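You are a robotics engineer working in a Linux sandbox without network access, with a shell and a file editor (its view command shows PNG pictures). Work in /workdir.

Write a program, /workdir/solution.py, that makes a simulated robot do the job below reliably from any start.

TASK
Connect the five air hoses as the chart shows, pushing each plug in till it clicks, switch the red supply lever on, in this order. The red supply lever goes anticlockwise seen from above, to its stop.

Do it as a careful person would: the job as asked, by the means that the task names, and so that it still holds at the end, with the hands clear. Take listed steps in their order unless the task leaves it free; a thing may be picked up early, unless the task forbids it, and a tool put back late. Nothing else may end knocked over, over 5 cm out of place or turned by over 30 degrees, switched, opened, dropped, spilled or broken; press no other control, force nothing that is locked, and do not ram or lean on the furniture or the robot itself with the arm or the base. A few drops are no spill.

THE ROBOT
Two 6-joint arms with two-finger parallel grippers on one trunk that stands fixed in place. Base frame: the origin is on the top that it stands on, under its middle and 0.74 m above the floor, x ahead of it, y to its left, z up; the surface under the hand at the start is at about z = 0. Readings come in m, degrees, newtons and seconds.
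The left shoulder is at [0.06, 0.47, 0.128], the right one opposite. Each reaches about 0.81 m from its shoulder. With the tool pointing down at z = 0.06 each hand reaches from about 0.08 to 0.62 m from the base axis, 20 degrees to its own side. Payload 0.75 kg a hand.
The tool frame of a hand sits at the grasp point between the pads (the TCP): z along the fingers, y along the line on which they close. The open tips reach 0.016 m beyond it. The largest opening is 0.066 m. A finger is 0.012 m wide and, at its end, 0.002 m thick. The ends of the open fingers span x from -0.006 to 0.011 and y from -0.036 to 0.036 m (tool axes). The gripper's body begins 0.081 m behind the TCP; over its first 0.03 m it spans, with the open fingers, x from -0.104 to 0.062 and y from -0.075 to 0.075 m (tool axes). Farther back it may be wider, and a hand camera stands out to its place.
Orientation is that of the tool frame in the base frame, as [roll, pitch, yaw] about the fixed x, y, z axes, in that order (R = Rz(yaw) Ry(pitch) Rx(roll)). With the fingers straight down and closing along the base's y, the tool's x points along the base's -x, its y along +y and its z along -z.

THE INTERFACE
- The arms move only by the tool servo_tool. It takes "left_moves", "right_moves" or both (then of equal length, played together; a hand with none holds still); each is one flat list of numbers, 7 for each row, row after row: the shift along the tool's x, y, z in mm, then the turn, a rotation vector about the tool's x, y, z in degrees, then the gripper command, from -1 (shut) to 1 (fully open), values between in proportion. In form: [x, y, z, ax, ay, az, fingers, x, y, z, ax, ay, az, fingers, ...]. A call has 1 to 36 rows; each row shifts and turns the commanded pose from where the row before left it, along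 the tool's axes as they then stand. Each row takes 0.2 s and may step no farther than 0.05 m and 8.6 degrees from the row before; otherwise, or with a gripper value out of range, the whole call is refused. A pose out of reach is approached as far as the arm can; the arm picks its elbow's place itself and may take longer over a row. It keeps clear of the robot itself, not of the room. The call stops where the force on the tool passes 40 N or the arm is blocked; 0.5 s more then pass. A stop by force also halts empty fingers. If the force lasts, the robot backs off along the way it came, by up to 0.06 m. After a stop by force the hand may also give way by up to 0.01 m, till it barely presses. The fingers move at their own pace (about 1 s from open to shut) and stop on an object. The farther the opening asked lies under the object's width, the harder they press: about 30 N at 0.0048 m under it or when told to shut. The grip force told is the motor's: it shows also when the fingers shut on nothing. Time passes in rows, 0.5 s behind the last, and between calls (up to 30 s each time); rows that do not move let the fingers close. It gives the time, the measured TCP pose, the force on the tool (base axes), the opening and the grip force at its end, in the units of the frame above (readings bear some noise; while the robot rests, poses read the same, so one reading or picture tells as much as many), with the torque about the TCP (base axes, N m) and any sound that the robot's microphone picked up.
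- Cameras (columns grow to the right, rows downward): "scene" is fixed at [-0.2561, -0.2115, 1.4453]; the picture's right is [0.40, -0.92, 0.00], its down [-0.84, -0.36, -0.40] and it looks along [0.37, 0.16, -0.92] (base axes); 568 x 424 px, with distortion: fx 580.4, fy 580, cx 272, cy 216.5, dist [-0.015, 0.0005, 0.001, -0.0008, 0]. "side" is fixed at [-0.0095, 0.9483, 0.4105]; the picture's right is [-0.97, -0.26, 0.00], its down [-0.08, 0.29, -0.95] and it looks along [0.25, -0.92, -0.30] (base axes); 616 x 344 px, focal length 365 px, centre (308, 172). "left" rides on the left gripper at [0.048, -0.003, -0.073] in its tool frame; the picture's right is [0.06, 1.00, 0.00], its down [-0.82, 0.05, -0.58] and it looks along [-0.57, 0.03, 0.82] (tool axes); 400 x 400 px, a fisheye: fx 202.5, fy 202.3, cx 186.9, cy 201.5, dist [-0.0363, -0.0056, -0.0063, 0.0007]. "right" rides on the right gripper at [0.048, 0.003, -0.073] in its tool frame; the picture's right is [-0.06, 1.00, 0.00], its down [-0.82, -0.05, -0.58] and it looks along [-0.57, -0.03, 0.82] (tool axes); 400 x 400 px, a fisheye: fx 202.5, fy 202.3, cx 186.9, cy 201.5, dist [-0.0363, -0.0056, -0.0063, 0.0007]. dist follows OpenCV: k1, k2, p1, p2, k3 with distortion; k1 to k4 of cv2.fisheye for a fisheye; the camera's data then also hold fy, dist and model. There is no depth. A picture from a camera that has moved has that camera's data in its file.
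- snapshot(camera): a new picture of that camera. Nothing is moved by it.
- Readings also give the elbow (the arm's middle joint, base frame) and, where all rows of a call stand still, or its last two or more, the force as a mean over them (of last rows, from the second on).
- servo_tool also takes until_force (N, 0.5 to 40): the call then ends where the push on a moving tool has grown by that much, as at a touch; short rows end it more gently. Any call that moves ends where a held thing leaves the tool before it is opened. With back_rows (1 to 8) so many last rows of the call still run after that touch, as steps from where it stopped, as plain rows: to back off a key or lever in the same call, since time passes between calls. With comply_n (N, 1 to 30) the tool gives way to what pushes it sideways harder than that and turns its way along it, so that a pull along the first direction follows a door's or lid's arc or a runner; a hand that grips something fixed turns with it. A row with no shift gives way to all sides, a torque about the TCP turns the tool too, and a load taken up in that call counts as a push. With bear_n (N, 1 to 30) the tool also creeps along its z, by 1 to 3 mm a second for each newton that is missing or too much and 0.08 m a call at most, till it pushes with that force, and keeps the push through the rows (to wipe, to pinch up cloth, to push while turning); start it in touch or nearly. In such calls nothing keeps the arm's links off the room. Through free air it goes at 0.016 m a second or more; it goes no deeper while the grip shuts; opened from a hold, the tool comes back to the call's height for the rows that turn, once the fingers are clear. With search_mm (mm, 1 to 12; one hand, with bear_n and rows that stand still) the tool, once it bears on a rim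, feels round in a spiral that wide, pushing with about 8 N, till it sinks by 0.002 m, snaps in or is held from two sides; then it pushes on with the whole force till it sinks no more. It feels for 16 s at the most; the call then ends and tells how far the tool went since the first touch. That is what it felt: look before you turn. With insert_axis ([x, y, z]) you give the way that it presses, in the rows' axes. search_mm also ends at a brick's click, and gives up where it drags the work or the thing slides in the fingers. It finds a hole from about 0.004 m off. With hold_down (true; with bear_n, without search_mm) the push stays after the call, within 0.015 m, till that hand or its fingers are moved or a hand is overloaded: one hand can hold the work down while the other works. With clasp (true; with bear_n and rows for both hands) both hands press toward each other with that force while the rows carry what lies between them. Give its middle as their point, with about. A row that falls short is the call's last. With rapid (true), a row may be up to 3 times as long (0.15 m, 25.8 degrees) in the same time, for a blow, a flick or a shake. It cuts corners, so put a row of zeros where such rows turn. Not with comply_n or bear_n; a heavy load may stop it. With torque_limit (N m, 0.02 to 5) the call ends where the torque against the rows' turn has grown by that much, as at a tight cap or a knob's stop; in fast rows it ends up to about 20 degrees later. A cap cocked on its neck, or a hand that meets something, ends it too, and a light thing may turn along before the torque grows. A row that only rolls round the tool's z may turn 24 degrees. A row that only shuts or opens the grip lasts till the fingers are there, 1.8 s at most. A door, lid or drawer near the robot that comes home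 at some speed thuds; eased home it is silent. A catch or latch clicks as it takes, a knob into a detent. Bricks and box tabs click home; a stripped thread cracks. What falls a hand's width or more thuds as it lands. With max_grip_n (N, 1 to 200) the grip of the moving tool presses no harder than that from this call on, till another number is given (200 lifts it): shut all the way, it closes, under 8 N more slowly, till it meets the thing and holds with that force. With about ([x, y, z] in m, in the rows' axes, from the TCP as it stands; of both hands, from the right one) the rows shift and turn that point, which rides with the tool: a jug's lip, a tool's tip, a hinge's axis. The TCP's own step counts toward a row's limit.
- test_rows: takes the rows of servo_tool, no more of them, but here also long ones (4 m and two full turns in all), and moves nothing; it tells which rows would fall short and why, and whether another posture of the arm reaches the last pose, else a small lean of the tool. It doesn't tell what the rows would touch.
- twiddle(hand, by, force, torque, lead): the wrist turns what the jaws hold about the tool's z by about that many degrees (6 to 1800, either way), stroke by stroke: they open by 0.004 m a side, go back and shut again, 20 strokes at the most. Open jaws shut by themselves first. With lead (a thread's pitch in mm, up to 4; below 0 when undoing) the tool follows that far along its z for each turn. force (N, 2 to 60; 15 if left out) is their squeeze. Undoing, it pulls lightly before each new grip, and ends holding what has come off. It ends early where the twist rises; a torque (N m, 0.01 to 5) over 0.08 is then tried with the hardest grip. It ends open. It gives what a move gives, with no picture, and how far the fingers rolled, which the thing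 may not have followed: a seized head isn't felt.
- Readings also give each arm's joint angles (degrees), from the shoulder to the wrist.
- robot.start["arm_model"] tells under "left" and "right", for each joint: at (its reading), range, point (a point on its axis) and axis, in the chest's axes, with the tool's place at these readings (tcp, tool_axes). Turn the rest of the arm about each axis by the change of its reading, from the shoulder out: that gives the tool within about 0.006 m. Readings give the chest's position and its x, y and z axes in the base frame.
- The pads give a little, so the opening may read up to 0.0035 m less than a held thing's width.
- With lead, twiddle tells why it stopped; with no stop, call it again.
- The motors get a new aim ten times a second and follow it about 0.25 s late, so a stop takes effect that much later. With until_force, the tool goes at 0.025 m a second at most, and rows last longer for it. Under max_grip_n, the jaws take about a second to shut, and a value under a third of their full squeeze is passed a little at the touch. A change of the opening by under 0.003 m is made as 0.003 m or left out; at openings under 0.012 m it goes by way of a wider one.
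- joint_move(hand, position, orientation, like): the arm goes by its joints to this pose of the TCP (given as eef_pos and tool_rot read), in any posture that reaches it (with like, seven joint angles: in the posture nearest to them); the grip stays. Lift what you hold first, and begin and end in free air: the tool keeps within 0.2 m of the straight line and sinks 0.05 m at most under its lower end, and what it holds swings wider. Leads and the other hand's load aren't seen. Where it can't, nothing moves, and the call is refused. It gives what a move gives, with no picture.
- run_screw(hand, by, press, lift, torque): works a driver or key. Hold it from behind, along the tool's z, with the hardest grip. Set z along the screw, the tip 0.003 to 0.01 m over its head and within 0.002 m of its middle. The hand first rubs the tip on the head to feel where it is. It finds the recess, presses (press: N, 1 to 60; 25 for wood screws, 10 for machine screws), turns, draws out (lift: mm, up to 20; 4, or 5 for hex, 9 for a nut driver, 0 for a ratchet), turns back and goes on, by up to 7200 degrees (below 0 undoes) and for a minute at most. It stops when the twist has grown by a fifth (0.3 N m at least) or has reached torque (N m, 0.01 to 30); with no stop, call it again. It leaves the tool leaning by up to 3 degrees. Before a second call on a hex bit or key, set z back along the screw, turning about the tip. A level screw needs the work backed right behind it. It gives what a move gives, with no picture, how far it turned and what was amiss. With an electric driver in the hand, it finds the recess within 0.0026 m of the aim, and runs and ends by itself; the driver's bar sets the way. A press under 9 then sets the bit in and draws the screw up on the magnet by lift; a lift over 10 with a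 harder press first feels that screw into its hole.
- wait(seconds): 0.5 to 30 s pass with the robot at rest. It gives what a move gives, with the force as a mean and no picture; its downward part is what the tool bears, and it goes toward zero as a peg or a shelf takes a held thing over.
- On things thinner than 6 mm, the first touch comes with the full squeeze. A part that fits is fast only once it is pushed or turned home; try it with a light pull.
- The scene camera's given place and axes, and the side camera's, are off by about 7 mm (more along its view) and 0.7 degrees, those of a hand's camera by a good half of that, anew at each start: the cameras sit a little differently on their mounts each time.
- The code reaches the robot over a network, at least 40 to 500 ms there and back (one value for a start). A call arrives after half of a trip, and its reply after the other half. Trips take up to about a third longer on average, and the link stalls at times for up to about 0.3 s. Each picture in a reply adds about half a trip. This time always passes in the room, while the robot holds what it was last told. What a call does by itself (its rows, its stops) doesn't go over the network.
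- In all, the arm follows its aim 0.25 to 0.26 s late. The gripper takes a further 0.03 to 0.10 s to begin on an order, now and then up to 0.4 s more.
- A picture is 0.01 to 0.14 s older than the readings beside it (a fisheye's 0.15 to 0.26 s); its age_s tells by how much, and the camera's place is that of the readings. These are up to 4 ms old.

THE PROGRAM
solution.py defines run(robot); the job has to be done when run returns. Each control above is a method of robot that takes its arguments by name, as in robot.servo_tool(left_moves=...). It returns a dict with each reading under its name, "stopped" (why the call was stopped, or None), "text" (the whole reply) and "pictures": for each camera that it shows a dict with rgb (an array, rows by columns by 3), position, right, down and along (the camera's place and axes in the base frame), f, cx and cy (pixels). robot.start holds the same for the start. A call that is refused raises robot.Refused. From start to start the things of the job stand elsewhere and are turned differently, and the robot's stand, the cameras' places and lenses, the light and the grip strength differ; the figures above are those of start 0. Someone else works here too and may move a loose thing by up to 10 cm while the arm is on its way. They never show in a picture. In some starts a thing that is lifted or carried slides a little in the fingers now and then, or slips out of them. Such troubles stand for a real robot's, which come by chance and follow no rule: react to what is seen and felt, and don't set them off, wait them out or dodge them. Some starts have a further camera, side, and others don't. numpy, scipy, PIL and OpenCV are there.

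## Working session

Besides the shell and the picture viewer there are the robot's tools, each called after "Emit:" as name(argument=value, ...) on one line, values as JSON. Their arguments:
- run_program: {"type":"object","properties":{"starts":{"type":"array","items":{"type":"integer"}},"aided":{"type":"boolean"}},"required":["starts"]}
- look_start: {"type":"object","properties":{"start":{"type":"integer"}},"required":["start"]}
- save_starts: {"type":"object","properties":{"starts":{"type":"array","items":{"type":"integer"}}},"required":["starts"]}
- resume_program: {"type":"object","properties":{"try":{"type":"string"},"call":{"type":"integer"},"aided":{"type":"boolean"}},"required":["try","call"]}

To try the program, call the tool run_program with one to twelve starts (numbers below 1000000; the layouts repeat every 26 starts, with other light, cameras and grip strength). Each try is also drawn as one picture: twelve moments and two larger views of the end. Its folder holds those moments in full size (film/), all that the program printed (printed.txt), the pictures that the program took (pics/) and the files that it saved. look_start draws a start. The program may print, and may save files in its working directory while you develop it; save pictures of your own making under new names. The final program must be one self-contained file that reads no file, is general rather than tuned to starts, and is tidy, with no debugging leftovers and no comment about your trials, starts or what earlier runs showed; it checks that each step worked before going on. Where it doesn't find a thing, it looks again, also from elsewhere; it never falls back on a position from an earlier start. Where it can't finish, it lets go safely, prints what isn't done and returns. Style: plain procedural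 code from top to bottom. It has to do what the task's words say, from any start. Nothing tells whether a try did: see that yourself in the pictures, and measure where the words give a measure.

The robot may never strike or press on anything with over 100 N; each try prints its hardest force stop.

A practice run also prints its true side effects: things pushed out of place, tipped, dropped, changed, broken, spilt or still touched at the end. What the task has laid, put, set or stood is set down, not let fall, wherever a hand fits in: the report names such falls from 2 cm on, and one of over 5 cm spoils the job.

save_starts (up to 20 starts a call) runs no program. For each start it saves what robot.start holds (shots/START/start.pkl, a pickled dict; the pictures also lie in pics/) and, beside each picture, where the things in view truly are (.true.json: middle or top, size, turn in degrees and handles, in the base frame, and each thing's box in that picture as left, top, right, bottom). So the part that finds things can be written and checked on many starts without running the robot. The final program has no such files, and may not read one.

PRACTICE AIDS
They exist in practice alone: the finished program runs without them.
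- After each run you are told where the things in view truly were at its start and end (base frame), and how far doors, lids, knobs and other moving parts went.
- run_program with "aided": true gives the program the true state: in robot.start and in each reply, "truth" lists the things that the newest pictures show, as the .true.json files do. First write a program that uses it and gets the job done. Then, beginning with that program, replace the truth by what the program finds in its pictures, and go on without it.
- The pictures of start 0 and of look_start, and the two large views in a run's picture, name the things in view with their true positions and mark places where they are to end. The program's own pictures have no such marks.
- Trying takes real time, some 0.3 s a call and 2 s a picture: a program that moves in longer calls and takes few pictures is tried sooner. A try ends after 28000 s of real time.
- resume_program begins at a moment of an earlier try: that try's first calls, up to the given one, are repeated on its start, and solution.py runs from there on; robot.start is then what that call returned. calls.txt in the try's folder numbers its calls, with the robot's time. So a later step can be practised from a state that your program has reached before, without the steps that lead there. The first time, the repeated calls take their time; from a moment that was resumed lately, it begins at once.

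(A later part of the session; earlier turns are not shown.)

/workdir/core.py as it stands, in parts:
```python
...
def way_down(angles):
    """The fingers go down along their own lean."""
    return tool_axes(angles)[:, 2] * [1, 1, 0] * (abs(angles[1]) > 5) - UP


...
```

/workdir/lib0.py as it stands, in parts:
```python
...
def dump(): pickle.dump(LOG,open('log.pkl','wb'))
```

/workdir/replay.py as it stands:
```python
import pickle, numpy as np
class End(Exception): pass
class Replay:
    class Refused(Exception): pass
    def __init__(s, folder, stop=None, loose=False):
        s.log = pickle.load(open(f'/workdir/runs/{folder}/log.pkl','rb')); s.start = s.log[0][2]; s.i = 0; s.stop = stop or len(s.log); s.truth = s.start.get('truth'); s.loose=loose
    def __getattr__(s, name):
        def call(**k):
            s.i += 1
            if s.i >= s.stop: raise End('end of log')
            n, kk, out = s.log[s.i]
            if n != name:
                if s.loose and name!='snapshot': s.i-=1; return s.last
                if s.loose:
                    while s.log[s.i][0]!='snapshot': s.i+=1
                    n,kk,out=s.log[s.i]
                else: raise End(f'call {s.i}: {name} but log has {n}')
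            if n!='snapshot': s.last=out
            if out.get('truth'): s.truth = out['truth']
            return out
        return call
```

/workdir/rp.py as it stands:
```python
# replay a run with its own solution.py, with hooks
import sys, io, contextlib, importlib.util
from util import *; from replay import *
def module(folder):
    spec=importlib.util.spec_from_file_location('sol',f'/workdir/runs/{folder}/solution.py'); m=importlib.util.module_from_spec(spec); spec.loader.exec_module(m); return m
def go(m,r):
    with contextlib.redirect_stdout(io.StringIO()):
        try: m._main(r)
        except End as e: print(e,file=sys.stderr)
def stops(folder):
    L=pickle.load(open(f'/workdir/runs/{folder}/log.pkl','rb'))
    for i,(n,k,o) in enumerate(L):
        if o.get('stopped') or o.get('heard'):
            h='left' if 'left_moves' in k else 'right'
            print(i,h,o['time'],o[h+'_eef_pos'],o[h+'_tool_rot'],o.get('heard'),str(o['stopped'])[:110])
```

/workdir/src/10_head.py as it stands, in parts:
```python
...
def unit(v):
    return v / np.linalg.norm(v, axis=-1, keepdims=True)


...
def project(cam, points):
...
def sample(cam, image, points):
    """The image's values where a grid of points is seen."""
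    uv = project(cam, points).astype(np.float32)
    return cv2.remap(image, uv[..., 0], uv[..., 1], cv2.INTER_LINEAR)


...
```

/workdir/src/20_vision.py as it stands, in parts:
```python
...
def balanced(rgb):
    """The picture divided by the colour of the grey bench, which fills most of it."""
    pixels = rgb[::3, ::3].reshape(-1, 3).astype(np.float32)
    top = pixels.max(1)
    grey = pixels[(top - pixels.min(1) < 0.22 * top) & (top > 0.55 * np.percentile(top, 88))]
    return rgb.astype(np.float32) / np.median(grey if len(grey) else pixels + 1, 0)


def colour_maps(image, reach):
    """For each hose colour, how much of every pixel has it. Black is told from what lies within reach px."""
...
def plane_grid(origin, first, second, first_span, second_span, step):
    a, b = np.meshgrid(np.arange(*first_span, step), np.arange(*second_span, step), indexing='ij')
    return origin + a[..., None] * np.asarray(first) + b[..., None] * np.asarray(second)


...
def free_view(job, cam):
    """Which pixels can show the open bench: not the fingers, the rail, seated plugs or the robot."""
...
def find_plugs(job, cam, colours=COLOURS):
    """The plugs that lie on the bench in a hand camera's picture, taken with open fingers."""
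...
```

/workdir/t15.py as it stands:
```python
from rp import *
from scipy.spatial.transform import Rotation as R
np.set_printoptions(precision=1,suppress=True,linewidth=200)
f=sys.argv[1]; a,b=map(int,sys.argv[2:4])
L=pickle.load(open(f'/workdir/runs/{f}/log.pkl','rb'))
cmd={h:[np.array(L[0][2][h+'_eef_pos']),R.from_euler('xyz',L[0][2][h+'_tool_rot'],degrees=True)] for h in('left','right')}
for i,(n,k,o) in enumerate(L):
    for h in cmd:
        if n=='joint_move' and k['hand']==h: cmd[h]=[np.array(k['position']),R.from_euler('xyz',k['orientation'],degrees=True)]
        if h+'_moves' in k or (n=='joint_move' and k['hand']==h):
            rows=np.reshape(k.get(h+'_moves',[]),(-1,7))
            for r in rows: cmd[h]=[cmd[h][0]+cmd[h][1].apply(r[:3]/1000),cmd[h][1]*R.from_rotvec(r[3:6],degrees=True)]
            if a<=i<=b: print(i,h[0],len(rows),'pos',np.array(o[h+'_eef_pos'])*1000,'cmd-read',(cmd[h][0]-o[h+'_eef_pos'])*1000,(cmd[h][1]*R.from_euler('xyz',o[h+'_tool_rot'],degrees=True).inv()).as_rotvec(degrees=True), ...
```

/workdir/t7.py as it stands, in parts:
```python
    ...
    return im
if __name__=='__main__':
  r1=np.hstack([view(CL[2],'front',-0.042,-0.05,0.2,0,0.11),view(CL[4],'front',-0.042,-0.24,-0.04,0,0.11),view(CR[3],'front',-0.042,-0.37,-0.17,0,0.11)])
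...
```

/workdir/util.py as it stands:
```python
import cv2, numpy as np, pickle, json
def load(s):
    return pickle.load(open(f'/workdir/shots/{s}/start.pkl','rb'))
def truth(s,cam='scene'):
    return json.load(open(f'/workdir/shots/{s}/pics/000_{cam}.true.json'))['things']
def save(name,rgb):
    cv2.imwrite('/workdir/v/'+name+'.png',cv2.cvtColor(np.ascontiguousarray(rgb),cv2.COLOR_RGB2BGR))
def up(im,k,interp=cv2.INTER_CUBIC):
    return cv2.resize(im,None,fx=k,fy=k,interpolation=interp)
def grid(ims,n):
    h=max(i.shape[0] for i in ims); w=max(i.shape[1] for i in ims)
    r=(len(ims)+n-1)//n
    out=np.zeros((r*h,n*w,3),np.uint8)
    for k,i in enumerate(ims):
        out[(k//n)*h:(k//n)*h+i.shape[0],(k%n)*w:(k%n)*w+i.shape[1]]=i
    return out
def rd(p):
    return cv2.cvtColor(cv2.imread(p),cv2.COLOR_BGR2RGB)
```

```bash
t=t.replace('''def read_pose(''','''def wrist_of(arm, place, angles):
    return place - WRIST_TO_TCP * tool_axes(angles)[:, 2] - arm.shoulder


def elbow_at_wall(arm, wrist):
    """Whether the upper arm, which leans back when the arm folds, would come too near the wall."""
    stretch, azimuth = np.linalg.norm(wrist), np.radians(bearing(wrist))
    folded = np.arccos(np.clip((UPPER_ARM ** 2 + stretch ** 2 - FOREARM ** 2) / (2 * UPPER_ARM * stretch), -1, 1))
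    forward_by = UPPER_ARM * np.sin(np.arccos(wrist[2] / stretch) - folded - np.radians(ELBOW_OFFSET)) - 0.02
    return arm.shoulder[1] + forward_by * np.sin(azimuth) - 0.025 * abs(np.cos(azimuth)) < WALL_Y


def reach_left(arm, place, angles):
    """How much farther the arm could stretch at this pose; below zero where it cannot get there."""
    wrist = wrist_of(arm, place, angles)
    if (abs(angles[0] - bearing(wrist)) > MAX_WRIST_TURN or abs(bearing(wrist)) > 140
            or np.hypot(*wrist[:2]) < 0.13 or elbow_at_wall(arm, wrist)):
        return -1.0
    return MAX_STRETCH - np.linalg.norm(wrist)


def within_reach(arm, place, angles):
    """The place, shifted toward the shoulder or away from it as far as the arm needs."""
    wrist = wrist_of(arm, place, angles)
    outward, far = unit(wrist * [1, 1, 0]), np.hypot(*wrist[:2])
    shift = np.clip(far, 0.14, np.sqrt((MAX_STRETCH - 0.005) ** 2 - wrist[2] ** 2)) - far
    while outward[1] > 0 and elbow_at_wall(arm, wrist + shift * outward):
        shift += 0.005
    return place + shift * outward


def read_pose(''')
open(p,'w').write(t)
p='/workdir/src/20_vision.py'; t=open(p).read()
t=t.replace("plane_grid([0, 0, height], [1, 0, 0], [0, 1, 0], (-0.1, 0.7), (-0.7, 0.7), step)","plane_grid([*BENCH_CORNER, height], [1, 0, 0], [0, 1, 0], (0, 0.8), (0, 1.4), step)")
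t=t.replace("""                  sure=abs(behind - before), visible=visible, raised=numbers[3], pixel=project(cam, place),
""","""                  doubt=max(0.3 - abs(behind - before), 0) * 2.5 + max(misfit - 0.2, 0) * 6 + max(0.8 - visible, 0) * 2,
                  visible=visible, pixel=project(cam, place), close=None,
""")
open(p,'w').write(t)
EOF
cat > dev.py <<'EOF'


# ---- development wrapper (not part of the final program)
import pickle as _pickle, time as _time, traceback as _traceback, contextlib as _ctx, io as _io
class _Log:
    def __init__(s, robot):
        s.r = robot; s.start = robot.start; s.Refused = robot.Refused; s.log = [('start', {}, robot.start)]; s.truth = robot.start.get('truth')
    def __getattr__(s, name):
        f = getattr(s.r, name)
        def call(**k):
            out = f(**k); s.log.append((name, k, out))
            if out.get('truth'): s.truth = out['truth']
            if name == 'snapshot': print('   [pic %d %s]' % (len(s.log) - 1, k['camera']))
            return out
        return call
_main = run
def run(robot):
    r = _Log(robot); t = _time.process_time(); w = _time.time(); out = _io.StringIO()
    np.set_printoptions(suppress=True, linewidth=200, legacy='1.25')
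    with _ctx.redirect_stdout(out):
        try:
            _main(r)
        except Exception:
            print(_traceback.format_exc())
    _pickle.dump(r.log, open('log.pkl', 'wb'))
    text = out.getvalue(); open('dev.txt', 'w').write(text)
    print('seated %d notseated %d stops %d |' % (text.count('has clicked'), text.count('NOT SEATED'), text.count('STOPPED')), text.strip().splitlines()[-1][:150],
          '| cpu %.0f wall %.0f calls %d' % (_time.process_time() - t, _time.time() - w, len(r.log)))
EOF
python3 build.py dev && cat > t17.py <<'EOF'
# offline check of the planner on the survey pictures of a logged run
from util import *; from replay import *; import core as m, sys, time
np.set_printoptions(precision=3,suppress=True,linewidth=200,legacy='1.25')
r=Replay(sys.argv[1],loose=True)
job=m.Record(robot=r, arms={hand: m.make_arm(r.start, hand) for hand in m.HANDS}, heard='', rail=None,views=[], marks=[], seated={}, plugs=[], phantoms=[], failures=[], misses=[], shifts=[])
m.take_readings(job,r.start); m.find_rail(job)
cams=[]; snap=m.snapshot
def hook(j,a):
    c=snap(j,a); cams.append(c); return c
m.snapshot=hook; m.survey(job)
job.wiring = {'green': (1, 2), 'blue': (3, 5), 'yellow': (0, 4), 'red': (6, 8), 'black': (7, 9)}
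job.servers = [[arm for arm in job.arms.values() if m.seating_lean(job, arm, port, 10) is not None] for port in range(10)]
print([[a.hand[0] for a in s] for s in job.servers])
job.sightings, job.litter = [], np.zeros(m.bench_grid(0, m.LITTER_STEP).shape[:2])
for c in cams:
    if c['position'][2]>0.25: m.note_plugs(job,m.true_camera(job.arms[c['hand']],c))
for p in job.plugs:
    t=time.process_time(); M=sorted(m.moves_for(job,p),key=lambda x:x.cost); t=time.process_time()-t
    print(p.colour,p.place[:2],round(p.yaw),'doubt %.2f'%p.doubt,'%.1fs'%t)
    for x in M[:2]: print('     %.1f'%x.cost,x.grasp.arm.hand,x.grasp.angles.round(),x.grasp.opening,'g %.1f'%x.grasp.cost,m.PORT_NAMES[x.port] if x.port is not None else (x.spot.place[:2],round(x.spot.yaw),round(x.spot.cost,1)))
EOF
python3 t17.py 009_start0; python3 t17.py 009_start12
```

```text
Traceback (most recent call last):
  File "/workdir/t17.py", line 6, in <module>
    m.take_readings(job,r.start); m.find_rail(job)
                                  ~~~~~~~~~~~^^^^^
  File "/workdir/core.py", line 778, in find_rail
    move(job, arm, ([0.27, 0.31 * arm.side, 0.33], (0, 0, 0), 0.045))
    ~~~~^^^^^^^^^^^^^^^^^^^^^^^^^^^^^^^^^^^^^^^^^^^^^^^^^^^^^^^^^^^^^
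  File "/workdir/core.py", line 327, in move
    return play(job, arm, poses[1:] + poses[-1:] * rest, **options)
  File "/workdir/core.py", line 289, in play
    take_readings(job, job.robot.servo_tool(**{arm.hand + '_moves': rows}, **options))
    ~~~~~~~~~~~~~^^^^^^^^^^^^^^^^^^^^^^^^^^^^^^^^^^^^^^^^^^^^^^^^^^^^^^^^^^^^^^^^^^^^^
  File "/workdir/core.py", line 232, in take_readings
    rough = np.radians(reply[arm.hand + '_joint angles'])[JOINTS]
                       ~~~~~^^^^^^^^^^^^^^^^^^^^^^^^^^^^
TypeError: 'function' object is not subscriptable
Traceback (most recent call last):
  File "/workdir/t17.py", line 6, in <module>
    m.take_readings(job,r.start); m.find_rail(job)
                                  ~~~~~~~~~~~^^^^^
  File "/workdir/core.py", line 778, in find_rail
    move(job, arm, ([0.27, 0.31 * arm.side, 0.33], (0, 0, 0), 0.045))
    ~~~~^^^^^^^^^^^^^^^^^^^^^^^^^^^^^^^^^^^^^^^^^^^^^^^^^^^^^^^^^^^^^
  File "/workdir/core.py", line 327, in move
    return play(job, arm, poses[1:] + poses[-1:] * rest, **options)
  File "/workdir/core.py", line 289, in play
    take_readings(job, job.robot.servo_tool(**{arm.hand + '_moves': rows}, **options))
    ~~~~~~~~~~~~~^^^^^^^^^^^^^^^^^^^^^^^^^^^^^^^^^^^^^^^^^^^^^^^^^^^^^^^^^^^^^^^^^^^^^
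  File "/workdir/core.py", line 232, in take_readings
    rough = np.radians(reply[arm.hand + '_joint angles'])[JOINTS]
                       ~~~~~^^^^^^^^^^^^^^^^^^^^^^^^^^^^
TypeError: 'function' object is not subscriptable
```

```bash
cd /workdir && sed -i 's/s.loose=loose$/s.loose=loose; s.last=s.start/' replay.py && wc -l src/* core.py && python3 t17.py 010_start0; python3 t17.py 010_start5
```

```text
   344 src/10_head.py
   340 src/20_vision.py
   146 src/30_calib.py
   239 src/40_plan.py
   359 src/50_act.py
    58 src/60_lever.py
    39 src/70_main.py
  1538 core.py
  3063 total
[['l'], ['l'], ['l'], ['l'], ['l'], ['l', 'r'], ['l', 'r'], ['l', 'r'], ['r'], ['r']]
green [0.28  0.323] 95 doubt 0.00 0.1s
     2.5 left [95.  0. 10.] 0.038 g 2.2 START 1
     3.4 left [95.  0. 10.] 0.038 g 2.2 (array([0.257, 0.36 ]), 99, 1.3)
blue [0.278 0.065] 87 doubt 0.00 0.0s
     0.8 left [77.  0. 10.] 0.038 g 0.6 SUPPLY P2
red [0.262 0.127] -90 doubt 0.00 0.1s
     -2.6 left [-90.   0.  10.] 0.038 g 0.2 (array([ 0.177, -0.03 ]), -65, 0.9)
     -1.0 right [ 90. -12.  20.] 0.038 g 1.9 (array([ 0.177, -0.03 ]), -65, 0.9)
blue [ 0.221 -0.279] -103 doubt 0.00 0.0s
     0.3 right [-103.    0.   10.] 0.038 g 0.8 MAIN 1
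yellow [0.164 0.371] 78 doubt 0.00 0.0s
     -3.5 left [68. 12. 10.] 0.038 g 2.3 START 2
green [ 0.318 -0.024] -90 doubt 0.00 0.0s
     -3.2 left [-90.   0.  10.] 0.038 g 0.4 SUPPLY P1
yellow [0.088 0.029] -105 doubt 0.00 0.2s
     1.2 left [-105.  -12.   10.] 0.038 g 3.2 (array([ 0.137, -0.06 ]), -94, 0.3)
     1.6 right [75. 12. 10.] 0.038 g 3.6 (array([ 0.137, -0.06 ]), -94, 0.3)
black [ 0.289 -0.306] -90 doubt 0.00 0.0s
     0.3 right [-90.   0.  10.] 0.038 g 0.2 CYLINDER B
black [0.253 0.038] 93 doubt 0.00 0.0s
     0.1 right [93.  0. 10.] 0.031 g 1.3 MAIN 2
     1.1 left [93.  0. 10.] 0.031 g 2.3 MAIN 2
red [0.268 0.476] 91 doubt 0.00 0.1s
     3.8 left [91.  0. 10.] 0.038 g 0.7 MAIN 4
     5.5 left [91.  0. 10.] 0.038 g 0.4 (array([0.257, 0.39 ]), 91, 7.8)
[['l'], ['l'], ['l'], ['l'], ['l'], ['l', 'r'], ['l', 'r'], ['l', 'r'], ['r'], ['r']]
blue [0.116 0.064] 89 doubt 0.00 0.1s
     -2.2 left [-91.   0.  10.] 0.038 g 2.5 (array([0.25, 0.27]), 76, 0.6)
     -1.2 left [89. 12. 10.] 0.038 g 3.5 (array([0.25, 0.27]), 76, 0.6)
yellow [ 0.144 -0.042] -94 doubt 0.00 0.1s
     1.9 left [-94.   0.  10.] 0.038 g 1.1 MAIN 14
     3.1 left [-94.   0.  10.] 0.038 g 1.1 (array([ 0.21, -0.06]), -85, 0.1)
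yellow [0.175 0.307] 85 doubt 0.00 0.0s
     -0.7 left [85.  0. 10.] 0.038 g 0.9 START 2
red [0.29  0.012] -91 doubt 0.00 0.0s
     -0.1 right [-91.   0.   0.] 0.038 g 1.7 CYLINDER A
red [0.298 0.362] 90 doubt 0.00 0.1s
     3.0 left [90.  0. 10.] 0.026 g 2.6 MAIN 4
     6.4 left [90.  0. 10.] 0.026 g 2.6 (array([0.25, 0.33]), 97, 1.1)
green [0.275 0.444] 97 doubt 0.00 0.0s
     0.8 left [97.  0. 10.] 0.038 g 0.3 START 1
blue [ 0.116 -0.286] -91 doubt 0.00 0.0s
     -1.7 right [-81.   0.  20.] 0.038 g 2.5 MAIN 1
green [0.316 0.097] -83 doubt 0.00 0.0s
     -0.9 left [-83.   0.  10.] 0.031 g 1.9 SUPPLY P1
black [ 0.333 -0.028] 86 doubt 0.00 0.0s
     -1.3 right [ 86. -12.  10.] 0.026 g 3.5 MAIN 2
black [ 0.303 -0.376] -95 doubt 0.10 0.1s
     3.1 right [-95.   0.  10.] 0.038 g 1.1 CYLINDER B
     4.5 right [-95.   0.  10.] 0.038 g 1.1 (array([ 0.25, -0.36]), -104, 3.6)
```

Emit:
run_program(starts=[0,3,5,12], aided=true)

```text
start 0: the program ran to its end; ended at 76 s after 47 calls; force stops 0; side effects: none; picture: runs/011_start0/film.png
truly, at the start (base frame, m): green air hose middle [0.302, 0.149, 0.003]; green hose plug middle [0.281, 0.33, 0.008], turned 100.0 degrees; green hose plug middle [0.316, -0.033, 0.008], turned -90.0 degrees; blue air hose middle [0.259, -0.111, 0.007]; blue hose plug middle [0.277, 0.071, 0.008], turned 177.0 degrees; blue hose plug middle [0.215, -0.289, 0.008], turned -14.0 degrees; yellow air hose middle [0.125, 0.202, 0.003]; yellow hose plug middle [0.167, 0.38, 0.008], turned 33.0 degrees; yellow hose plug middle [0.083, 0.023, 0.008], turned 47.0 degrees; red air hose middle [0.266, 0.301, 0.003]; red hose plug middle [0.271, 0.484, 0.008], turned 57.0 degrees; red hose plug middle [0.261, 0.119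, 0.008], turned 42.0 degrees; black air hose middle [0.265, -0.135, 0.003]; black hose plug middle [0.25, 0.046, 0.008], turned 128.0 degrees; black hose plug middle [0.284, -0.315, 0.008], turned 79.0 degrees; red supply lever middle [0.419, 0.155, 0.09], turned to 0.0 degrees (shut 0.0, open 90.0)
truly, at the end (base frame, m): green air hose middle [0.302, 0.149, 0.003]; green hose plug middle [0.281, 0.33, 0.008], turned 100.0 degrees; green hose plug middle [0.316, -0.033, 0.008], turned -90.0 degrees; blue air hose middle [0.259, -0.111, 0.007]; blue hose plug middle [0.277, 0.071, 0.008], turned 177.0 degrees; blue hose plug middle [0.215, -0.289, 0.008], turned -14.0 degrees; yellow air hose middle [0.125, 0.202, 0.003]; yellow hose plug middle [0.167, 0.38, 0.008], turned 33.0 degrees; yellow hose plug middle [0.083, 0.023, 0.008], turned 47.0 degrees; red air hose middle [0.266, 0.301, 0.003]; red hose plug middle [0.271, 0.484, 0.008], turned 57.0 degrees; red hose plug middle [0.261, 0.119, 0.008], turned 42.0 degrees; black air hose middle [0.265, -0.135, 0.003]; black hose plug middle [0.25, 0.046, 0.008], turned 128.0 degrees; black hose plug middle [0.284, -0.315, 0.008], turned 79.0 degrees; red supply lever middle [0.419, 0.155, 0.09], turned to 0.0 degrees (shut 0.0, open 90.0)
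truly, parts that move: red supply lever turns from 0 (shut) to 90 (open) degrees: 0 at the start, 0 to 0 on the way, 0 at the end
seated 0 notseated 0 stops 0 | TypeError: can't multiply sequence by non-int of type 'numpy.bool' | cpu 11 wall 111 calls 48

start 3: the program ran to its end; ended at 89 s after 47 calls; force stops 0; side effects: none; picture: runs/011_start3/film.png
truly, at the start (base frame, m): green air hose middle [0.271, 0.136, 0.003]; green hose plug middle [0.253, 0.318, 0.008], turned 107.0 degrees; green hose plug middle [0.28, -0.046, 0.008], turned 48.0 degrees; blue air hose middle [0.285, -0.288, 0.003]; blue hose plug middle [0.261, -0.106, 0.008], turned 75.0 degrees; blue hose plug middle [0.31, -0.469, 0.008], turned 45.0 degrees; yellow air hose middle [0.133, 0.109, 0.003]; yellow hose plug middle [0.113, 0.289, 0.008], turned 140.0 degrees; yellow hose plug middle [0.202, -0.058, 0.008], turned -156.0 degrees; red air hose middle [0.274, 0.296, 0.003]; red hose plug middle [0.256, 0.478, 0.008], turned 62.0 degrees; red hose plug middle [0.291, 0.114, 0.008], turned 41.0 degrees; black air hose middle [0.146, -0.182, 0.009]; black hose plug middle [0.223, -0.02, 0.009], turned 58.0 degrees; black hose plug middle [0.108, -0.36, 0.008], turned -3.0 degrees; red supply lever middle [0.369, 0.105, 0.09], turned to 0.0 degrees (shut 0.0, open 90.0)
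truly, at the end (base frame, m): green air hose middle [0.271, 0.136, 0.003]; green hose plug middle [0.253, 0.318, 0.008], turned 107.0 degrees; green hose plug middle [0.28, -0.046, 0.008], turned 48.0 degrees; blue air hose middle [0.285, -0.288, 0.003]; blue hose plug middle [0.261, -0.106, 0.008], turned 75.0 degrees; yellow air hose middle [0.133, 0.109, 0.003]; yellow hose plug middle [0.113, 0.289, 0.008], turned 140.0 degrees; yellow hose plug middle [0.202, -0.058, 0.008], turned -156.0 degrees; red air hose middle [0.274, 0.296, 0.003]; red hose plug middle [0.256, 0.478, 0.008], turned 62.0 degrees; red hose plug middle [0.291, 0.114, 0.008], turned 41.0 degrees; black air hose middle [0.146, -0.182, 0.009]; black hose plug middle [0.223, -0.02, 0.009], turned 58.0 degrees; black hose plug middle [0.108, -0.36, 0.008], turned -3.0 degrees; red supply lever middle [0.369, 0.105, 0.09], turned to 0.0 degrees (shut 0.0, open 90.0); circuit chart middle [0.538, -0.033, 0.133], turned -93.0 degrees
truly, parts that move: red supply lever turns from 0 (shut) to 90 (open) degrees: 0 at the start, 0 to 0 on the way, 0 at the end
seated 0 notseated 0 stops 0 | TypeError: can't multiply sequence by non-int of type 'numpy.bool' | cpu 11 wall 125 calls 48

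start 5: the program ran to its end; ended at 289 s after 158 calls; force stops 0; side effects: none; picture: runs/011_start5/film.png
truly, at the start (base frame, m): green air hose middle [0.303, 0.268, 0.003]; green hose plug middle [0.281, 0.45, 0.008], turned 136.0 degrees; green hose plug middle [0.324, 0.087, 0.008], turned 135.0 degrees; blue air hose middle [0.122, -0.114, 0.003]; blue hose plug middle [0.123, 0.069, 0.008], turned 66.0 degrees; blue hose plug middle [0.12, -0.297, 0.008], turned 36.0 degrees; yellow air hose middle [0.166, 0.13, 0.003]; yellow hose plug middle [0.182, 0.312, 0.008], turned 41.0 degrees; yellow hose plug middle [0.15, -0.052, 0.008], turned 55.0 degrees; red air hose middle [0.301, 0.184, 0.004]; red hose plug middle [0.305, 0.367, 0.008], turned 90.0 degrees; red hose plug middle [0.297, 0.001, 0.008], turned 46.0 degrees; black air hose middle [0.324, -0.205, 0.003]; black hose plug middle [0.341, -0.023, 0.008], turned 90.0 degrees; black hose plug middle [0.306, -0.387, 0.008], turned 32.0 degrees; red supply lever middle [0.419, 0.155, 0.09], turned to 0.0 degrees (shut 0.0, open 90.0)
truly, at the end (base frame, m): green air hose middle [0.303, 0.268, 0.003]; green hose plug middle [0.281, 0.45, 0.008], turned 136.0 degrees; green hose plug middle [0.324, 0.087, 0.008], turned 135.0 degrees; blue air hose middle [0.182, 0.109, 0.005]; blue hose plug middle [0.259, 0.276, 0.008], turned 8.0 degrees; blue hose plug middle [0.127, -0.065, 0.008], turned -175.0 degrees; yellow air hose middle [0.233, 0.211, 0.016]; yellow hose plug middle [0.362, 0.309, 0.045], turned 57.0 degrees; yellow hose plug middle [0.17, 0.045, 0.008], turned -20.0 degrees; red air hose middle [0.301, 0.184, 0.004]; red hose plug middle [0.305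, 0.367, 0.008], turned 90.0 degrees; red hose plug middle [0.297, 0.001, 0.008], turned 46.0 degrees; black air hose middle [0.324, -0.205, 0.003]; black hose plug middle [0.341, -0.023, 0.008], turned 90.0 degrees; black hose plug middle [0.306, -0.387, 0.008], turned 32.0 degrees; red supply lever middle [0.419, 0.155, 0.09], turned to 0.0 degrees (shut 0.0, open 90.0)
truly, parts that move: red supply lever turns from 0 (shut) to 90 (open) degrees: 0 at the start, 0 to 0 on the way, 0 at the end
seated 1 notseated 0 stops 0 | TypeError: can't multiply sequence by non-int of type 'numpy.bool' | cpu 21 wall 384 calls 159

start 12: the program ran to its end; ended at 83 s after 47 calls; force stops 0; side effects: none; picture: runs/011_start12/film.png
truly, at the start (base frame, m): green air hose middle [0.218, 0.233, 0.003]; green hose plug middle [0.235, 0.415, 0.008], turned 90.0 degrees; green hose plug middle [0.201, 0.051, 0.008], turned 32.0 degrees; blue air hose middle [0.184, -0.305, 0.003]; blue hose plug middle [0.185, -0.122, 0.008], turned 67.0 degrees; blue hose plug middle [0.183, -0.488, 0.008], turned 37.0 degrees; yellow air hose middle [0.2, 0.346, 0.003]; yellow hose plug middle [0.236, 0.525, 0.008], turned 35.0 degrees; yellow hose plug middle [0.163, 0.166, 0.008], turned 49.0 degrees; red air hose middle [0.041, 0.133, 0.003]; red hose plug middle [0.011, 0.313, 0.008], turned 69.0 degrees; red hose plug middle [0.07, -0.048, 0.008], turned 54.0 degrees; black air hose middle [0.125, -0.172, 0.003]; black hose plug middle [0.126, 0.011, 0.008], turned 95.0 degrees; black hose plug middle [0.124, -0.355, 0.008], turned 37.0 degrees; red supply lever middle [0.319, 0.155, 0.09], turned to 0.0 degrees (shut 0.0, open 90.0)
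truly, at the end (base frame, m): green air hose middle [0.218, 0.233, 0.003]; green hose plug middle [0.235, 0.415, 0.008], turned 90.0 degrees; green hose plug middle [0.201, 0.051, 0.008], turned 32.0 degrees; blue air hose middle [0.184, -0.305, 0.003]; blue hose plug middle [0.185, -0.122, 0.008], turned 67.0 degrees; blue hose plug middle [0.183, -0.488, 0.008], turned 37.0 degrees; yellow air hose middle [0.2, 0.346, 0.003]; yellow hose plug middle [0.236, 0.525, 0.008], turned 35.0 degrees; yellow hose plug middle [0.163, 0.166, 0.008], turned 49.0 degrees; red air hose middle [0.041, 0.133, 0.003]; red hose plug middle [0.011, 0.313, 0.008], turned 69.0 degrees; red hose plug middle [0.07, -0.048, 0.008], turned 54.0 degrees; black air hose middle [0.125, -0.172, 0.003]; black hose plug middle [0.126, 0.011, 0.008], turned 95.0 degrees; black hose plug middle [0.124, -0.355, 0.008], turned 37.0 degrees; red supply lever middle [0.319, 0.155, 0.09], turned to 0.0 degrees (shut 0.0, open 90.0)
truly, parts that move: red supply lever turns from 0 (shut) to 90 (open) degrees: 0 at the start, 0 to 0 on the way, 0 at the end
seated 0 notseated 0 stops 0 | TypeError: can't multiply sequence by non-int of type 'numpy.bool' | cpu 12 wall 117 calls 48
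```

```bash
cd /workdir && sed -i 's/return tool_axes(angles)\[:, 2\] \* \[1, 1, 0\] \* (abs(angles\[1\]) > 5) - UP/XX/' /dev/null; cat runs/011_start5/dev.txt | cut -c1-220; python3 t15.py 011_start5 36 56 | cut -c1-130
```

```text
   [pic 3 scene]
   [pic 5 left]
   [pic 7 left]
   [pic 9 left]
   [pic 11 left]
   [pic 13 left]
   [pic 15 left]
   [pic 17 left]
   [pic 19 left]
   [pic 21 left]
   [pic 23 left]
   [pic 25 left]
   [pic 27 right]
   [pic 29 right]
   [pic 31 right]
   [pic 33 right]
   [pic 35 right]
   [pic 37 right]
   [pic 39 right]
   [pic 41 right]
   [pic 43 right]
   [pic 45 right]
   [pic 48 right]
   [pic 49 left]
  look 3 yel(0.14,-0.04,-95) red(0.29,0.01,-89) blu(0.12,0.06,89) yel(0.18,0.31,86) blu(0.12,-0.29,-89) red(0.30,0.36,92) bla(0.33,-0.03,86) bla(0.30,-0.38,-95) gre(0.28,0.44,97) gre(0.32,0.10,-79)
   [pic 51 left]
  closer blue [0.116 0.063] cost -3.4 -> (array([0.117, 0.064]), 89)
85 left blue [0.117 0.064] [-91.   0.  10.] 0.038 grasp 1.3 cost -3.2 -> (array([0.251, 0.27 ]), 76)
   down [ 0.8  0.6 -0.3] gap 1.4 [ 1.1 -1.7  5. ] width 17.0 lifted 17.0
   [pic 65 left]
   [pic 68 left]
   [pic 69 right]
  look 3 red(0.29,0.01,-91) gre(0.32,0.10,-82) blu(0.25,0.27,72) yel(0.18,0.31,84) red(0.30,0.36,92) yel(0.14,-0.04,-95) bla(0.33,-0.03,83) blu(0.12,-0.06,-98) bla(0.30,-0.38,-97) gre(0.28,0.44,98)
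   [pic 71 right]
   [pic 73 right]
  closer black [ 0.334 -0.028] cost -2.2 -> None
   [pic 77 left]
  closer yellow [0.175 0.307] cost -1.3 -> (array([0.176, 0.307]), 85)
133 left yellow [0.176 0.307] [85.  0. 10.] 0.038 grasp 0.4 cost -1.2 -> START 2
   down [ 0.1 -0.1  0.5] gap 2.5 [-0.4 -2.4  5.5] width 17.0 lifted 17.0
   [pic 84 left]
   line [ 4.6 -3.8  2.6] [2. 0. 2.]
   line [-0.5  1.1 -0.4] [ 5.9 -3.2  4.2]
   [pic 88 left]
   held True score 0.44 body 1.00 hose 1.00 [ 3.3 -0.1 12.1] [0.3 8.2 0.3] TRUTH err [0.9 1.  0.2] pitch err 2.0
   mouth [0.3 0.7 0.4]
   line [-0.8  0.8 -0.3] [ 5.9 -3.2  4.2]
   line [-0.   0.9  1. ] [ 5.2 -2.5  4. ]
   line [-0.8 -0.2 -0. ] [ 5.2 -1.7  4.8]
   press 8.0 0 [ 2.9 -0.  -0.4] [-14.2   5.5   5. ] 17.0 
   press 4.9 4 [4.3 0.2 0. ] [-5.   0.6  2.3] 17.0 
   press 6.3 8 [5.  0.2 0.1] [-14.1   3.   -0.1] 17.0 
   press 7.0 13 [8.3 0.2 0.2] [-10.3   1.2  -4.3] 17.0 
   press 10.3 18 [9.5 0.2 0. ] [-22.9   3.8  -0.8] 17.0 
   press 11.5 22 [10.4  0.2 -0.2] [-25.3   2.2   0.5] 17.0 
   press 12.4 26 [11.1  0.3 -0. ] [-30.2   2.9  -0.3] 17.0 
   press 13.1 30 [11.5  0.3 -0. ] [-34.5   3.5  -1.2] 17.0 
   press 9.5 0 [11.4 -0.1 -0.1] [ 4.1 -1.1 -0.5] 17.0 
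   press 7.8 0 [ 9.9 -0.4 -1. ] [ 5.4 -2.7 -0.6] 25.9 
   [pic 104 left]
   again score 0.45 body 1.00 hose 1.00 [ 3.9 -0.1 10.8] [ 0.5  6.5 -0.6] TRUTH err [-0.4  0.6  1.1] pitch err -0.2
   press 8.0 0 [ 9. -0.  1.] [ 4.7 -1.9 -0.3] 17.0 
   press 11.0 4 [ 9. -0.  1.] [-10.7   3.5   0.5] 17.0 
   press 11.0 8 [9.1 0.1 1. ] [-15.1   4.3  -0.1] 17.0 
   press 11.1 13 [9.5 0.1 1. ] [-18.9   4.9  -1.4] 17.0 
   press 11.5 18 [10.2  0.3  0.9] [-20.7   3.1  -0.7] 17.0 
   press 12.2 22 [10.8  0.4  1.1] [-24.2   2.   -2.2] 17.0 
   press 12.8 26 [14.8  0.4  2.6] [-24.1   0.5  -4. ] 17.0 SNAP
   press 12.8 0 [14.6  0.1  2.6] [-1.6  2.2 -0.4] 17.0 SNAP
The yellow hose has clicked into START 2
   [pic 116 left]
   [pic 119 left]
   [pic 120 right]
   [pic 122 right]
   [pic 126 left]
   [pic 130 right]
   [pic 134 left]
   [pic 138 right]
   [pic 142 left]
   [pic 146 right]
   [pic 150 left]
   [pic 154 right]
   [pic 158 left]
Traceback (most recent call last):
  File "solution.py", line 1560, in run
    _main(r)
    ~~~~~^^^
  File "solution.py", line 1519, in run
    connect_hoses(job)
    ~~~~~~~~~~~~~^^^^^
  File "solution.py", line 1498, in connect_hoses
    look_round(job, last)
    ~~~~~~~~~~^^^^^^^^^^^
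  File "solution.py", line 1143, in look_round
    print('  look', count, ' '.join('%s(%.2f,%.2f,%d)%s' % (p.colour[:3], *p.place[:2], p.yaw, '?' * (p.doubt >= 0.5)) for p in job.plugs))  #dev
                           ~~~~~~~~^^^^^^^^^^^^^^^^^^^^^^^^^^^^^^^^^^^^^^^^^^^^^^^^^^^^^^^^^^^^^^^^^^^^^^^^^^^^^^^^^^^^^^^^^^^^^^^^^^^^^^^
  File "solution.py", line 1143, in <genexpr>
    print('  look', count, ' '.join('%s(%.2f,%.2f,%d)%s' % (p.colour[:3], *p.place[:2], p.yaw, '?' * (p.doubt >= 0.5)) for p in job.plugs))  #dev
                                                                                               ~~~~^~~~~~~~~~~~~~~~~~
TypeError: can't multiply sequence by non-int of type 'numpy.bool'

36 r 13 pos [202.  -61.9 193.7] cmd-read [-1.4  2.2  3.9] [ 0.9  0.5 -0. ] F [-2.2 -6.8 -1.5] w65.9  
38 r 17 pos [200.8 -97.  188.8] cmd-read [-0.1 -2.9  8.8] [1.6 0.2 0. ] F [3.3 9.6 2.3] w65.9  
40 r 14 pos [ 261.9 -268.9  195.6] cmd-read [-1.  -1.7  2. ] [ 1.  -0.1 -0.1] F [5.8 6.5 3. ] w65.9  
42 r 16 pos [ 270.2 -281.1  276. ] cmd-read [0.8 0.9 1. ] [ 0.5  0.2 -0.3] F [-6.6 -3.5 -4.4] w65.9  
44 r 13 pos [201.7 -80.5 214.9] cmd-read [1.9 1.7 2.6] [0.9 0.4 0.1] F [ -5.3 -10.1  -4.1] w65.9  
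46 r 13 pos [ 275.9 -277.   274.9] cmd-read [-2.2 -3.7  2.6] [ 0.7 -0.4 -0.4] F [7.2 5.5 4. ] w65.9  
47 r 0 pos [ 275.4 -278.7  271.9] cmd-read [-1.7 -2.   5.6] [ 0.8 -0.7 -0.2] F [5.8 4.1 3.6] w65.9  
50 l 23 pos [117.3  55.5  77.3] cmd-read [-1.7  2.1 -1.6] [ 0.3  0.5 -0.1] F [ 0.7 -2.2  4.9] w65.9  
52 l 3 pos [117.9  57.3  71.4] cmd-read [-0.7  1.2 -1.4] [0.1 0.6 0.1] F [-0.5 -0.1  3.3] w38.1  
53 l 4 pos [119.1  57.5  50.6] cmd-read [-1.4  1.1 -2.6] [0.1 0.6 0.3] F [ 0.6 -1.4  4.6] w38.1  
54 l 5 pos [119.7  57.4  27.1] cmd-read [-3.   2.5 -2.8] [0.4 0.6 0. ] F [ 0.9 -1.8  4.6] w38.1  
55 l 4 pos [119.2  59.4  19.6] cmd-read [-3.8  1.9 -2.5] [ 0.4  0.5 -0.1] F [ 1.1 -1.7  5. ] w38.1  
56 l 1 pos [119.5  59.9  19. ] cmd-read [-4.1  1.4 -1.9] [ 0.2  0.7 -0.2] F [0.  1.1 5.6] w17.0  sed: couldn't edit /dev/null: not a regular file
```

```bash
cd /workdir && cat >> util.py <<'EOF'
_L={}
def log(f):
    if f not in _L: _L[f]=pickle.load(open(f'/workdir/runs/{f}/log.pkl','rb'))
    return _L[f]
def pic(f,i):
    n,k,o=log(f)[i]; return o['pictures'][k['camera']]['rgb']
EOF
cat > pics.py <<'EOF'
# python3 pics.py folder:i,j,k folder:i ...  [-s scale] [-n cols]
from util import *; import sys
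a=sys.argv[1:]; s=1.0; n=3; crop=None
if '-s' in a: i=a.index('-s'); s=float(a[i+1]); del a[i:i+2]
if '-n' in a: i=a.index('-n'); n=int(a[i+1]); del a[i:i+2]
if '-c' in a: a.remove('-c'); crop=(slice(110,290),slice(120,260))
ims=[]
for x in a:
    f,I=x.split(':')
    for i in I.split(','):
        im=pic(f,int(i)); im=up(im[crop] if crop else im,s).copy(); cv2.putText(im,f[-2:]+' '+i,(2,14),0,0.5,(255,255,0),1); ims.append(im)
save('a',grid(ims,n))
EOF
python3 pics.py 011_start5:71,73,116,120 -n 2 -s 1.2
```

```text
(no output)
```

View /workdir/v/a.png

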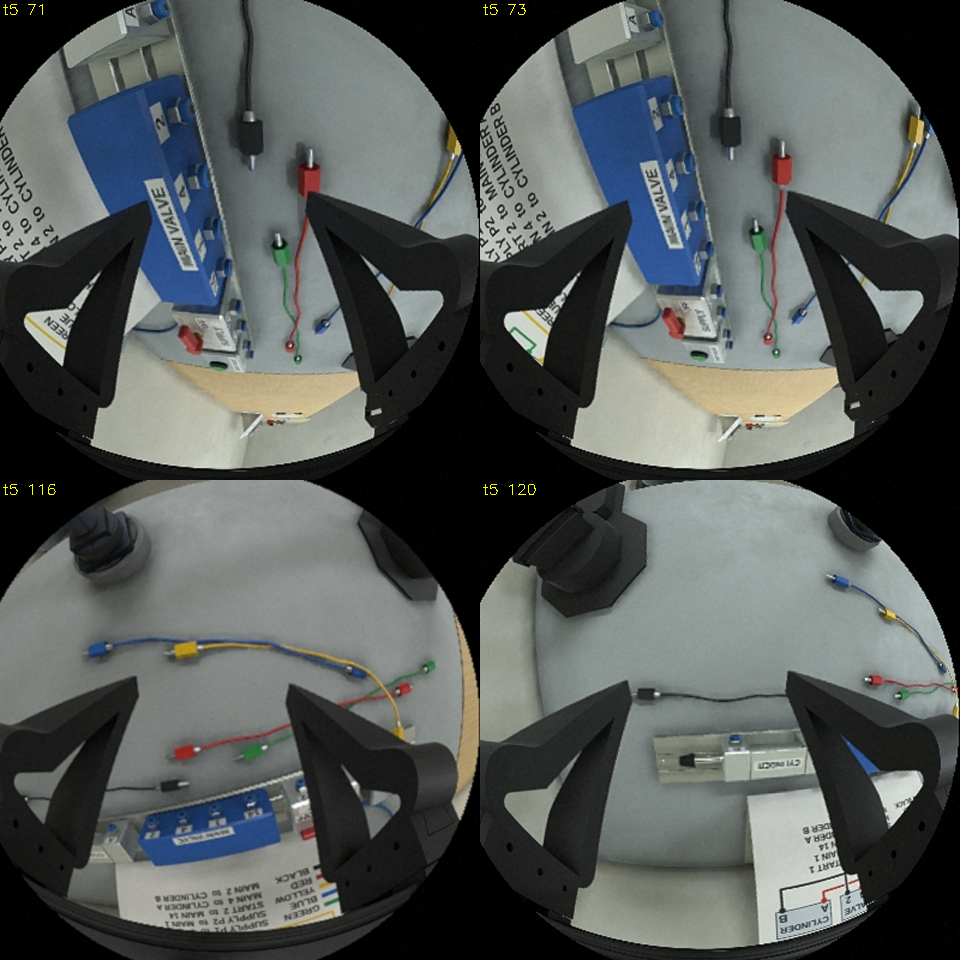

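```bash
cd /workdir && cat > t18.py <<'EOF'
# collect all find_plugs pictures of runs, with truth -> sets/<run>.pkl
from rp import *
import copy, os
os.makedirs('sets',exist_ok=True)
for f in sys.argv[1:]:
    out=[]; m=module(f); r=Replay(f); orig=m.find_plugs
    def hook(job,cam,colours=m.COLOURS):
        idx=[i for i,(n,k,o) in enumerate(r.log[:r.i+1]) if n=='snapshot' and o['pictures'][k['camera']]['rgb'] is cam['rgb']][0]
        out.append(dict(f=f,i=idx,cam={k:v for k,v in cam.items() if k not in('maps','free','things','image')},rail=job.rail.copy(),seated=dict(job.seated),
             fingers={h:a.fingers for h,a in job.arms.items()},shoulders={h:a.shoulder for h,a in job.arms.items()},truth=r.log[idx][2].get('truth')))
        return orig(job,cam,colours)
    m.find_plugs=hook
    try: go(m,r)
    except Exception as e: print(f,repr(e))
    pickle.dump(out,open(f'sets/{f}.pkl','wb')); print(f,len(out))
EOF
cat > t19.py <<'EOF'
# regression test of find_plugs
from util import *; import core as m, sys, glob, time, collections
np.set_printoptions(precision=3,suppress=True,linewidth=200,legacy='1.25')
def items(pat):
    for f in sorted(glob.glob(f'sets/{pat}.pkl')):
        for h in pickle.load(open(f,'rb')):
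            h['cam']['image']=m.balanced(h['cam']['rgb'])
            h['job']=m.Record(rail=h['rail'],seated=h['seated'],arms={k:m.Record(fingers=h['fingers'][k],shoulder=h['shoulders'][k]) for k in h['fingers']})
            yield h
def one(args):
    h,colours=args; cam=h['cam']; P=m.find_plugs(h['job'],cam,colours); free=m.free_view(h['job'],cam); res=[]
    T=[t for t in h['truth'] if 'plug' in t['name'] and t['name'].split()[0] in colours]
    used=set()
    for t in T:
        c=np.array(t['centre']); col=t['name'].split()[0]; near=[k for k,p in enumerate(P) if p.colour==col and np.linalg.norm((p.place-c)[:2])<0.022]; used|=set(near)
        if c[2]>0.03: continue
        uv=m.project(cam,c); d=np.linalg.norm(c-cam['position']); ang=np.degrees(np.arccos(m.unit(c-cam['position'])@cam['along']))
        box=c+m.plane_grid(np.zeros(3),[1,0,0],[0,1,0],(-0.02,0.021),(-0.02,0.021),0.005)
        if ang>50 or d>0.42 or m.sample(cam,free,box).mean()<0.85 or np.hypot(*(c-cam['position'])[:2])>1.3*cam['position'][2]: continue
        kind='miss'
        if near:
            p=P[near[0]]; kind='ok' if p.doubt<0.5 else 'doubt'
        res.append((kind,col,h['f'],h['i'],uv,d))
    for k,p in enumerate(P):
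        if k not in used: res.append(('false' if p.doubt<0.5 else 'falsedoubt',p.colour,h['f'],h['i'],p.pixel,np.linalg.norm(p.place-cam['position'])))
    return res
if __name__=='__main__':
    from multiprocessing import Pool
    cv2.setNumThreads(1)
    colours=m.COLOURS if len(sys.argv)<3 or sys.argv[2]=='all' else sys.argv[2].split(',')
    with Pool(2) as pool: R=sum(pool.map(one,[(h,colours) for h in items(sys.argv[1])]),[])
    print(sorted(collections.Counter((r[1],r[0]) for r in R).items()))
    ims=[]; kinds=sys.argv[3].split(',') if len(sys.argv)>3 else ('miss','false')
    for kind,col,f,i,uv,d in sorted([r for r in R if r[0] in kinds],key=lambda r:r[0])[:40]:
        s=int(np.clip(0.045*202/d,20,60)); im=cv2.resize(cv2.getRectSubPix(pic(f,i),(2*s,2*s),tuple(map(float,uv))),(150,150),interpolation=cv2.INTER_CUBIC)
        cv2.putText(im,'%s %s'%(kind,col[:3]),(2,12),0,0.42,(255,255,0),1); cv2.putText(im,'%s/%s %d'%(f[:3],f[9:],i),(2,145),0,0.42,(255,255,0),1); ims.append(im)
    if ims: save('a',grid(ims,8))
EOF
python3 t18.py 011_start0 011_start3 011_start5 011_start12 010_start0 010_start5 && time python3 t19.py '*'
```

```text
011_start0 TypeError("can't multiply sequence by non-int of type 'numpy.bool'")
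011_start0 22
011_start3 TypeError("can't multiply sequence by non-int of type 'numpy.bool'")
011_start3 22
011_start5 TypeError("can't multiply sequence by non-int of type 'numpy.bool'")
011_start5 42
011_start12 TypeError("can't multiply sequence by non-int of type 'numpy.bool'")
011_start12 22
010_start0 56
010_start5 59
[(('black', 'doubt'), 3), (('black', 'false'), 13), (('black', 'falsedoubt'), 18), (('black', 'miss'), 12), (('black', 'ok'), 97), (('blue', 'doubt'), 1), (('blue', 'miss'), 5), (('blue', 'ok'), 110), (('green', 'doubt'), 1), (('green', 'miss'), 4), (('green', 'ok'), 80), (('red', 'miss'), 3), (('red', 'ok'), 110), (('yellow', 'doubt'), 1), (('yellow', 'ok'), 99)]
real	0m44.331s
user	1m16.872s
sys	0m3.843s
```

View /workdir/v/a.png

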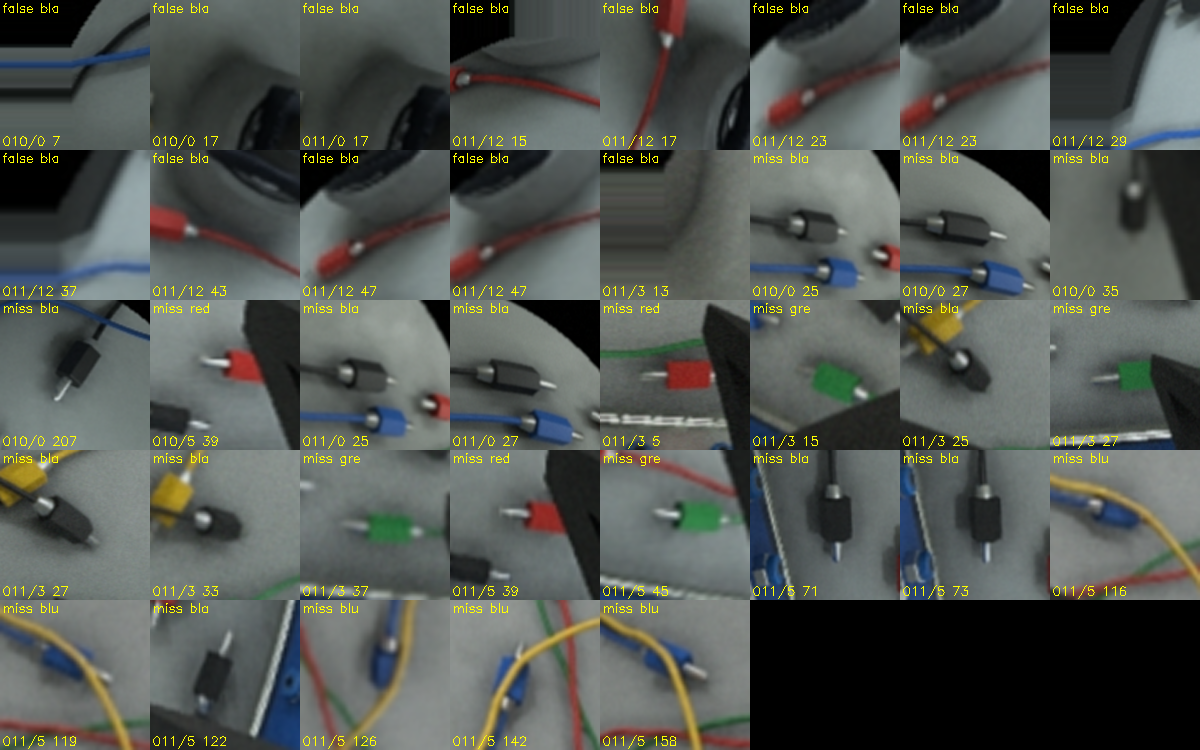

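```bash
cd /workdir && cat > t20.py <<'EOF'
from t19 import *
want=[('011_start5',71),('011_start5',122),('010_start0',207),('011_start0',25),('011_start3',27),('011_start3',25),('011_start12',23),('011_start0',17)]
ims=[]
for h in items('*'):
    if (h['f'],h['i']) in want:
        cam=h['cam']; v=cv2.GaussianBlur(cam['image'],(0,0),0.5).max(2)
        T=[t for t in h['truth'] if t['name']=='black hose plug']; 
        c=min((np.array(t['centre']) for t in T),key=lambda c:np.linalg.norm(c-cam['position'])) if T and h['i'] not in(23,17) else np.array([0.04,0,0])
        uv=m.project(cam,c); M=m.colour_maps(cam['image'],0.024*cam['f']/cam['position'][2])['black']
        cut=lambda a:cv2.resize(cv2.getRectSubPix(a.astype(np.float32),(60,60),tuple(map(float,uv))),(150,150))
        g=cut(v); print(h['f'],h['i'],'centre',np.median(g[65:85,65:85]).round(2),'pct',np.percentile(g,[5,25,50,75,90]).round(2))
        ims.append(np.vstack([np.clip(cut(cam['image'])*200,0,255),np.dstack([cut(M)*255]*3)]).astype(np.uint8))
save('a',grid(ims,8))
EOF
python3 t20.py
```

```text
010_start0 207 centre 0.33 pct [0.18 0.47 0.83 0.97 1.04]
011_start0 17 centre 0.43 pct [0.12 0.4  0.52 0.67 0.81]
011_start0 25 centre 0.58 pct [0.41 0.71 1.01 1.18 1.26]
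011_start12 23 centre 0.44 pct [0.   0.35 0.68 0.93 1.  ]
011_start3 25 centre 0.35 pct [0.34 0.73 0.96 1.04 1.08]
011_start3 27 centre 0.41 pct [0.26 0.43 0.8  0.99 1.04]
011_start5 71 centre 0.22 pct [0.24 0.44 0.61 0.7  0.8 ]
011_start5 122 centre 0.3 pct [0.28 0.49 0.67 0.8  0.89]
```

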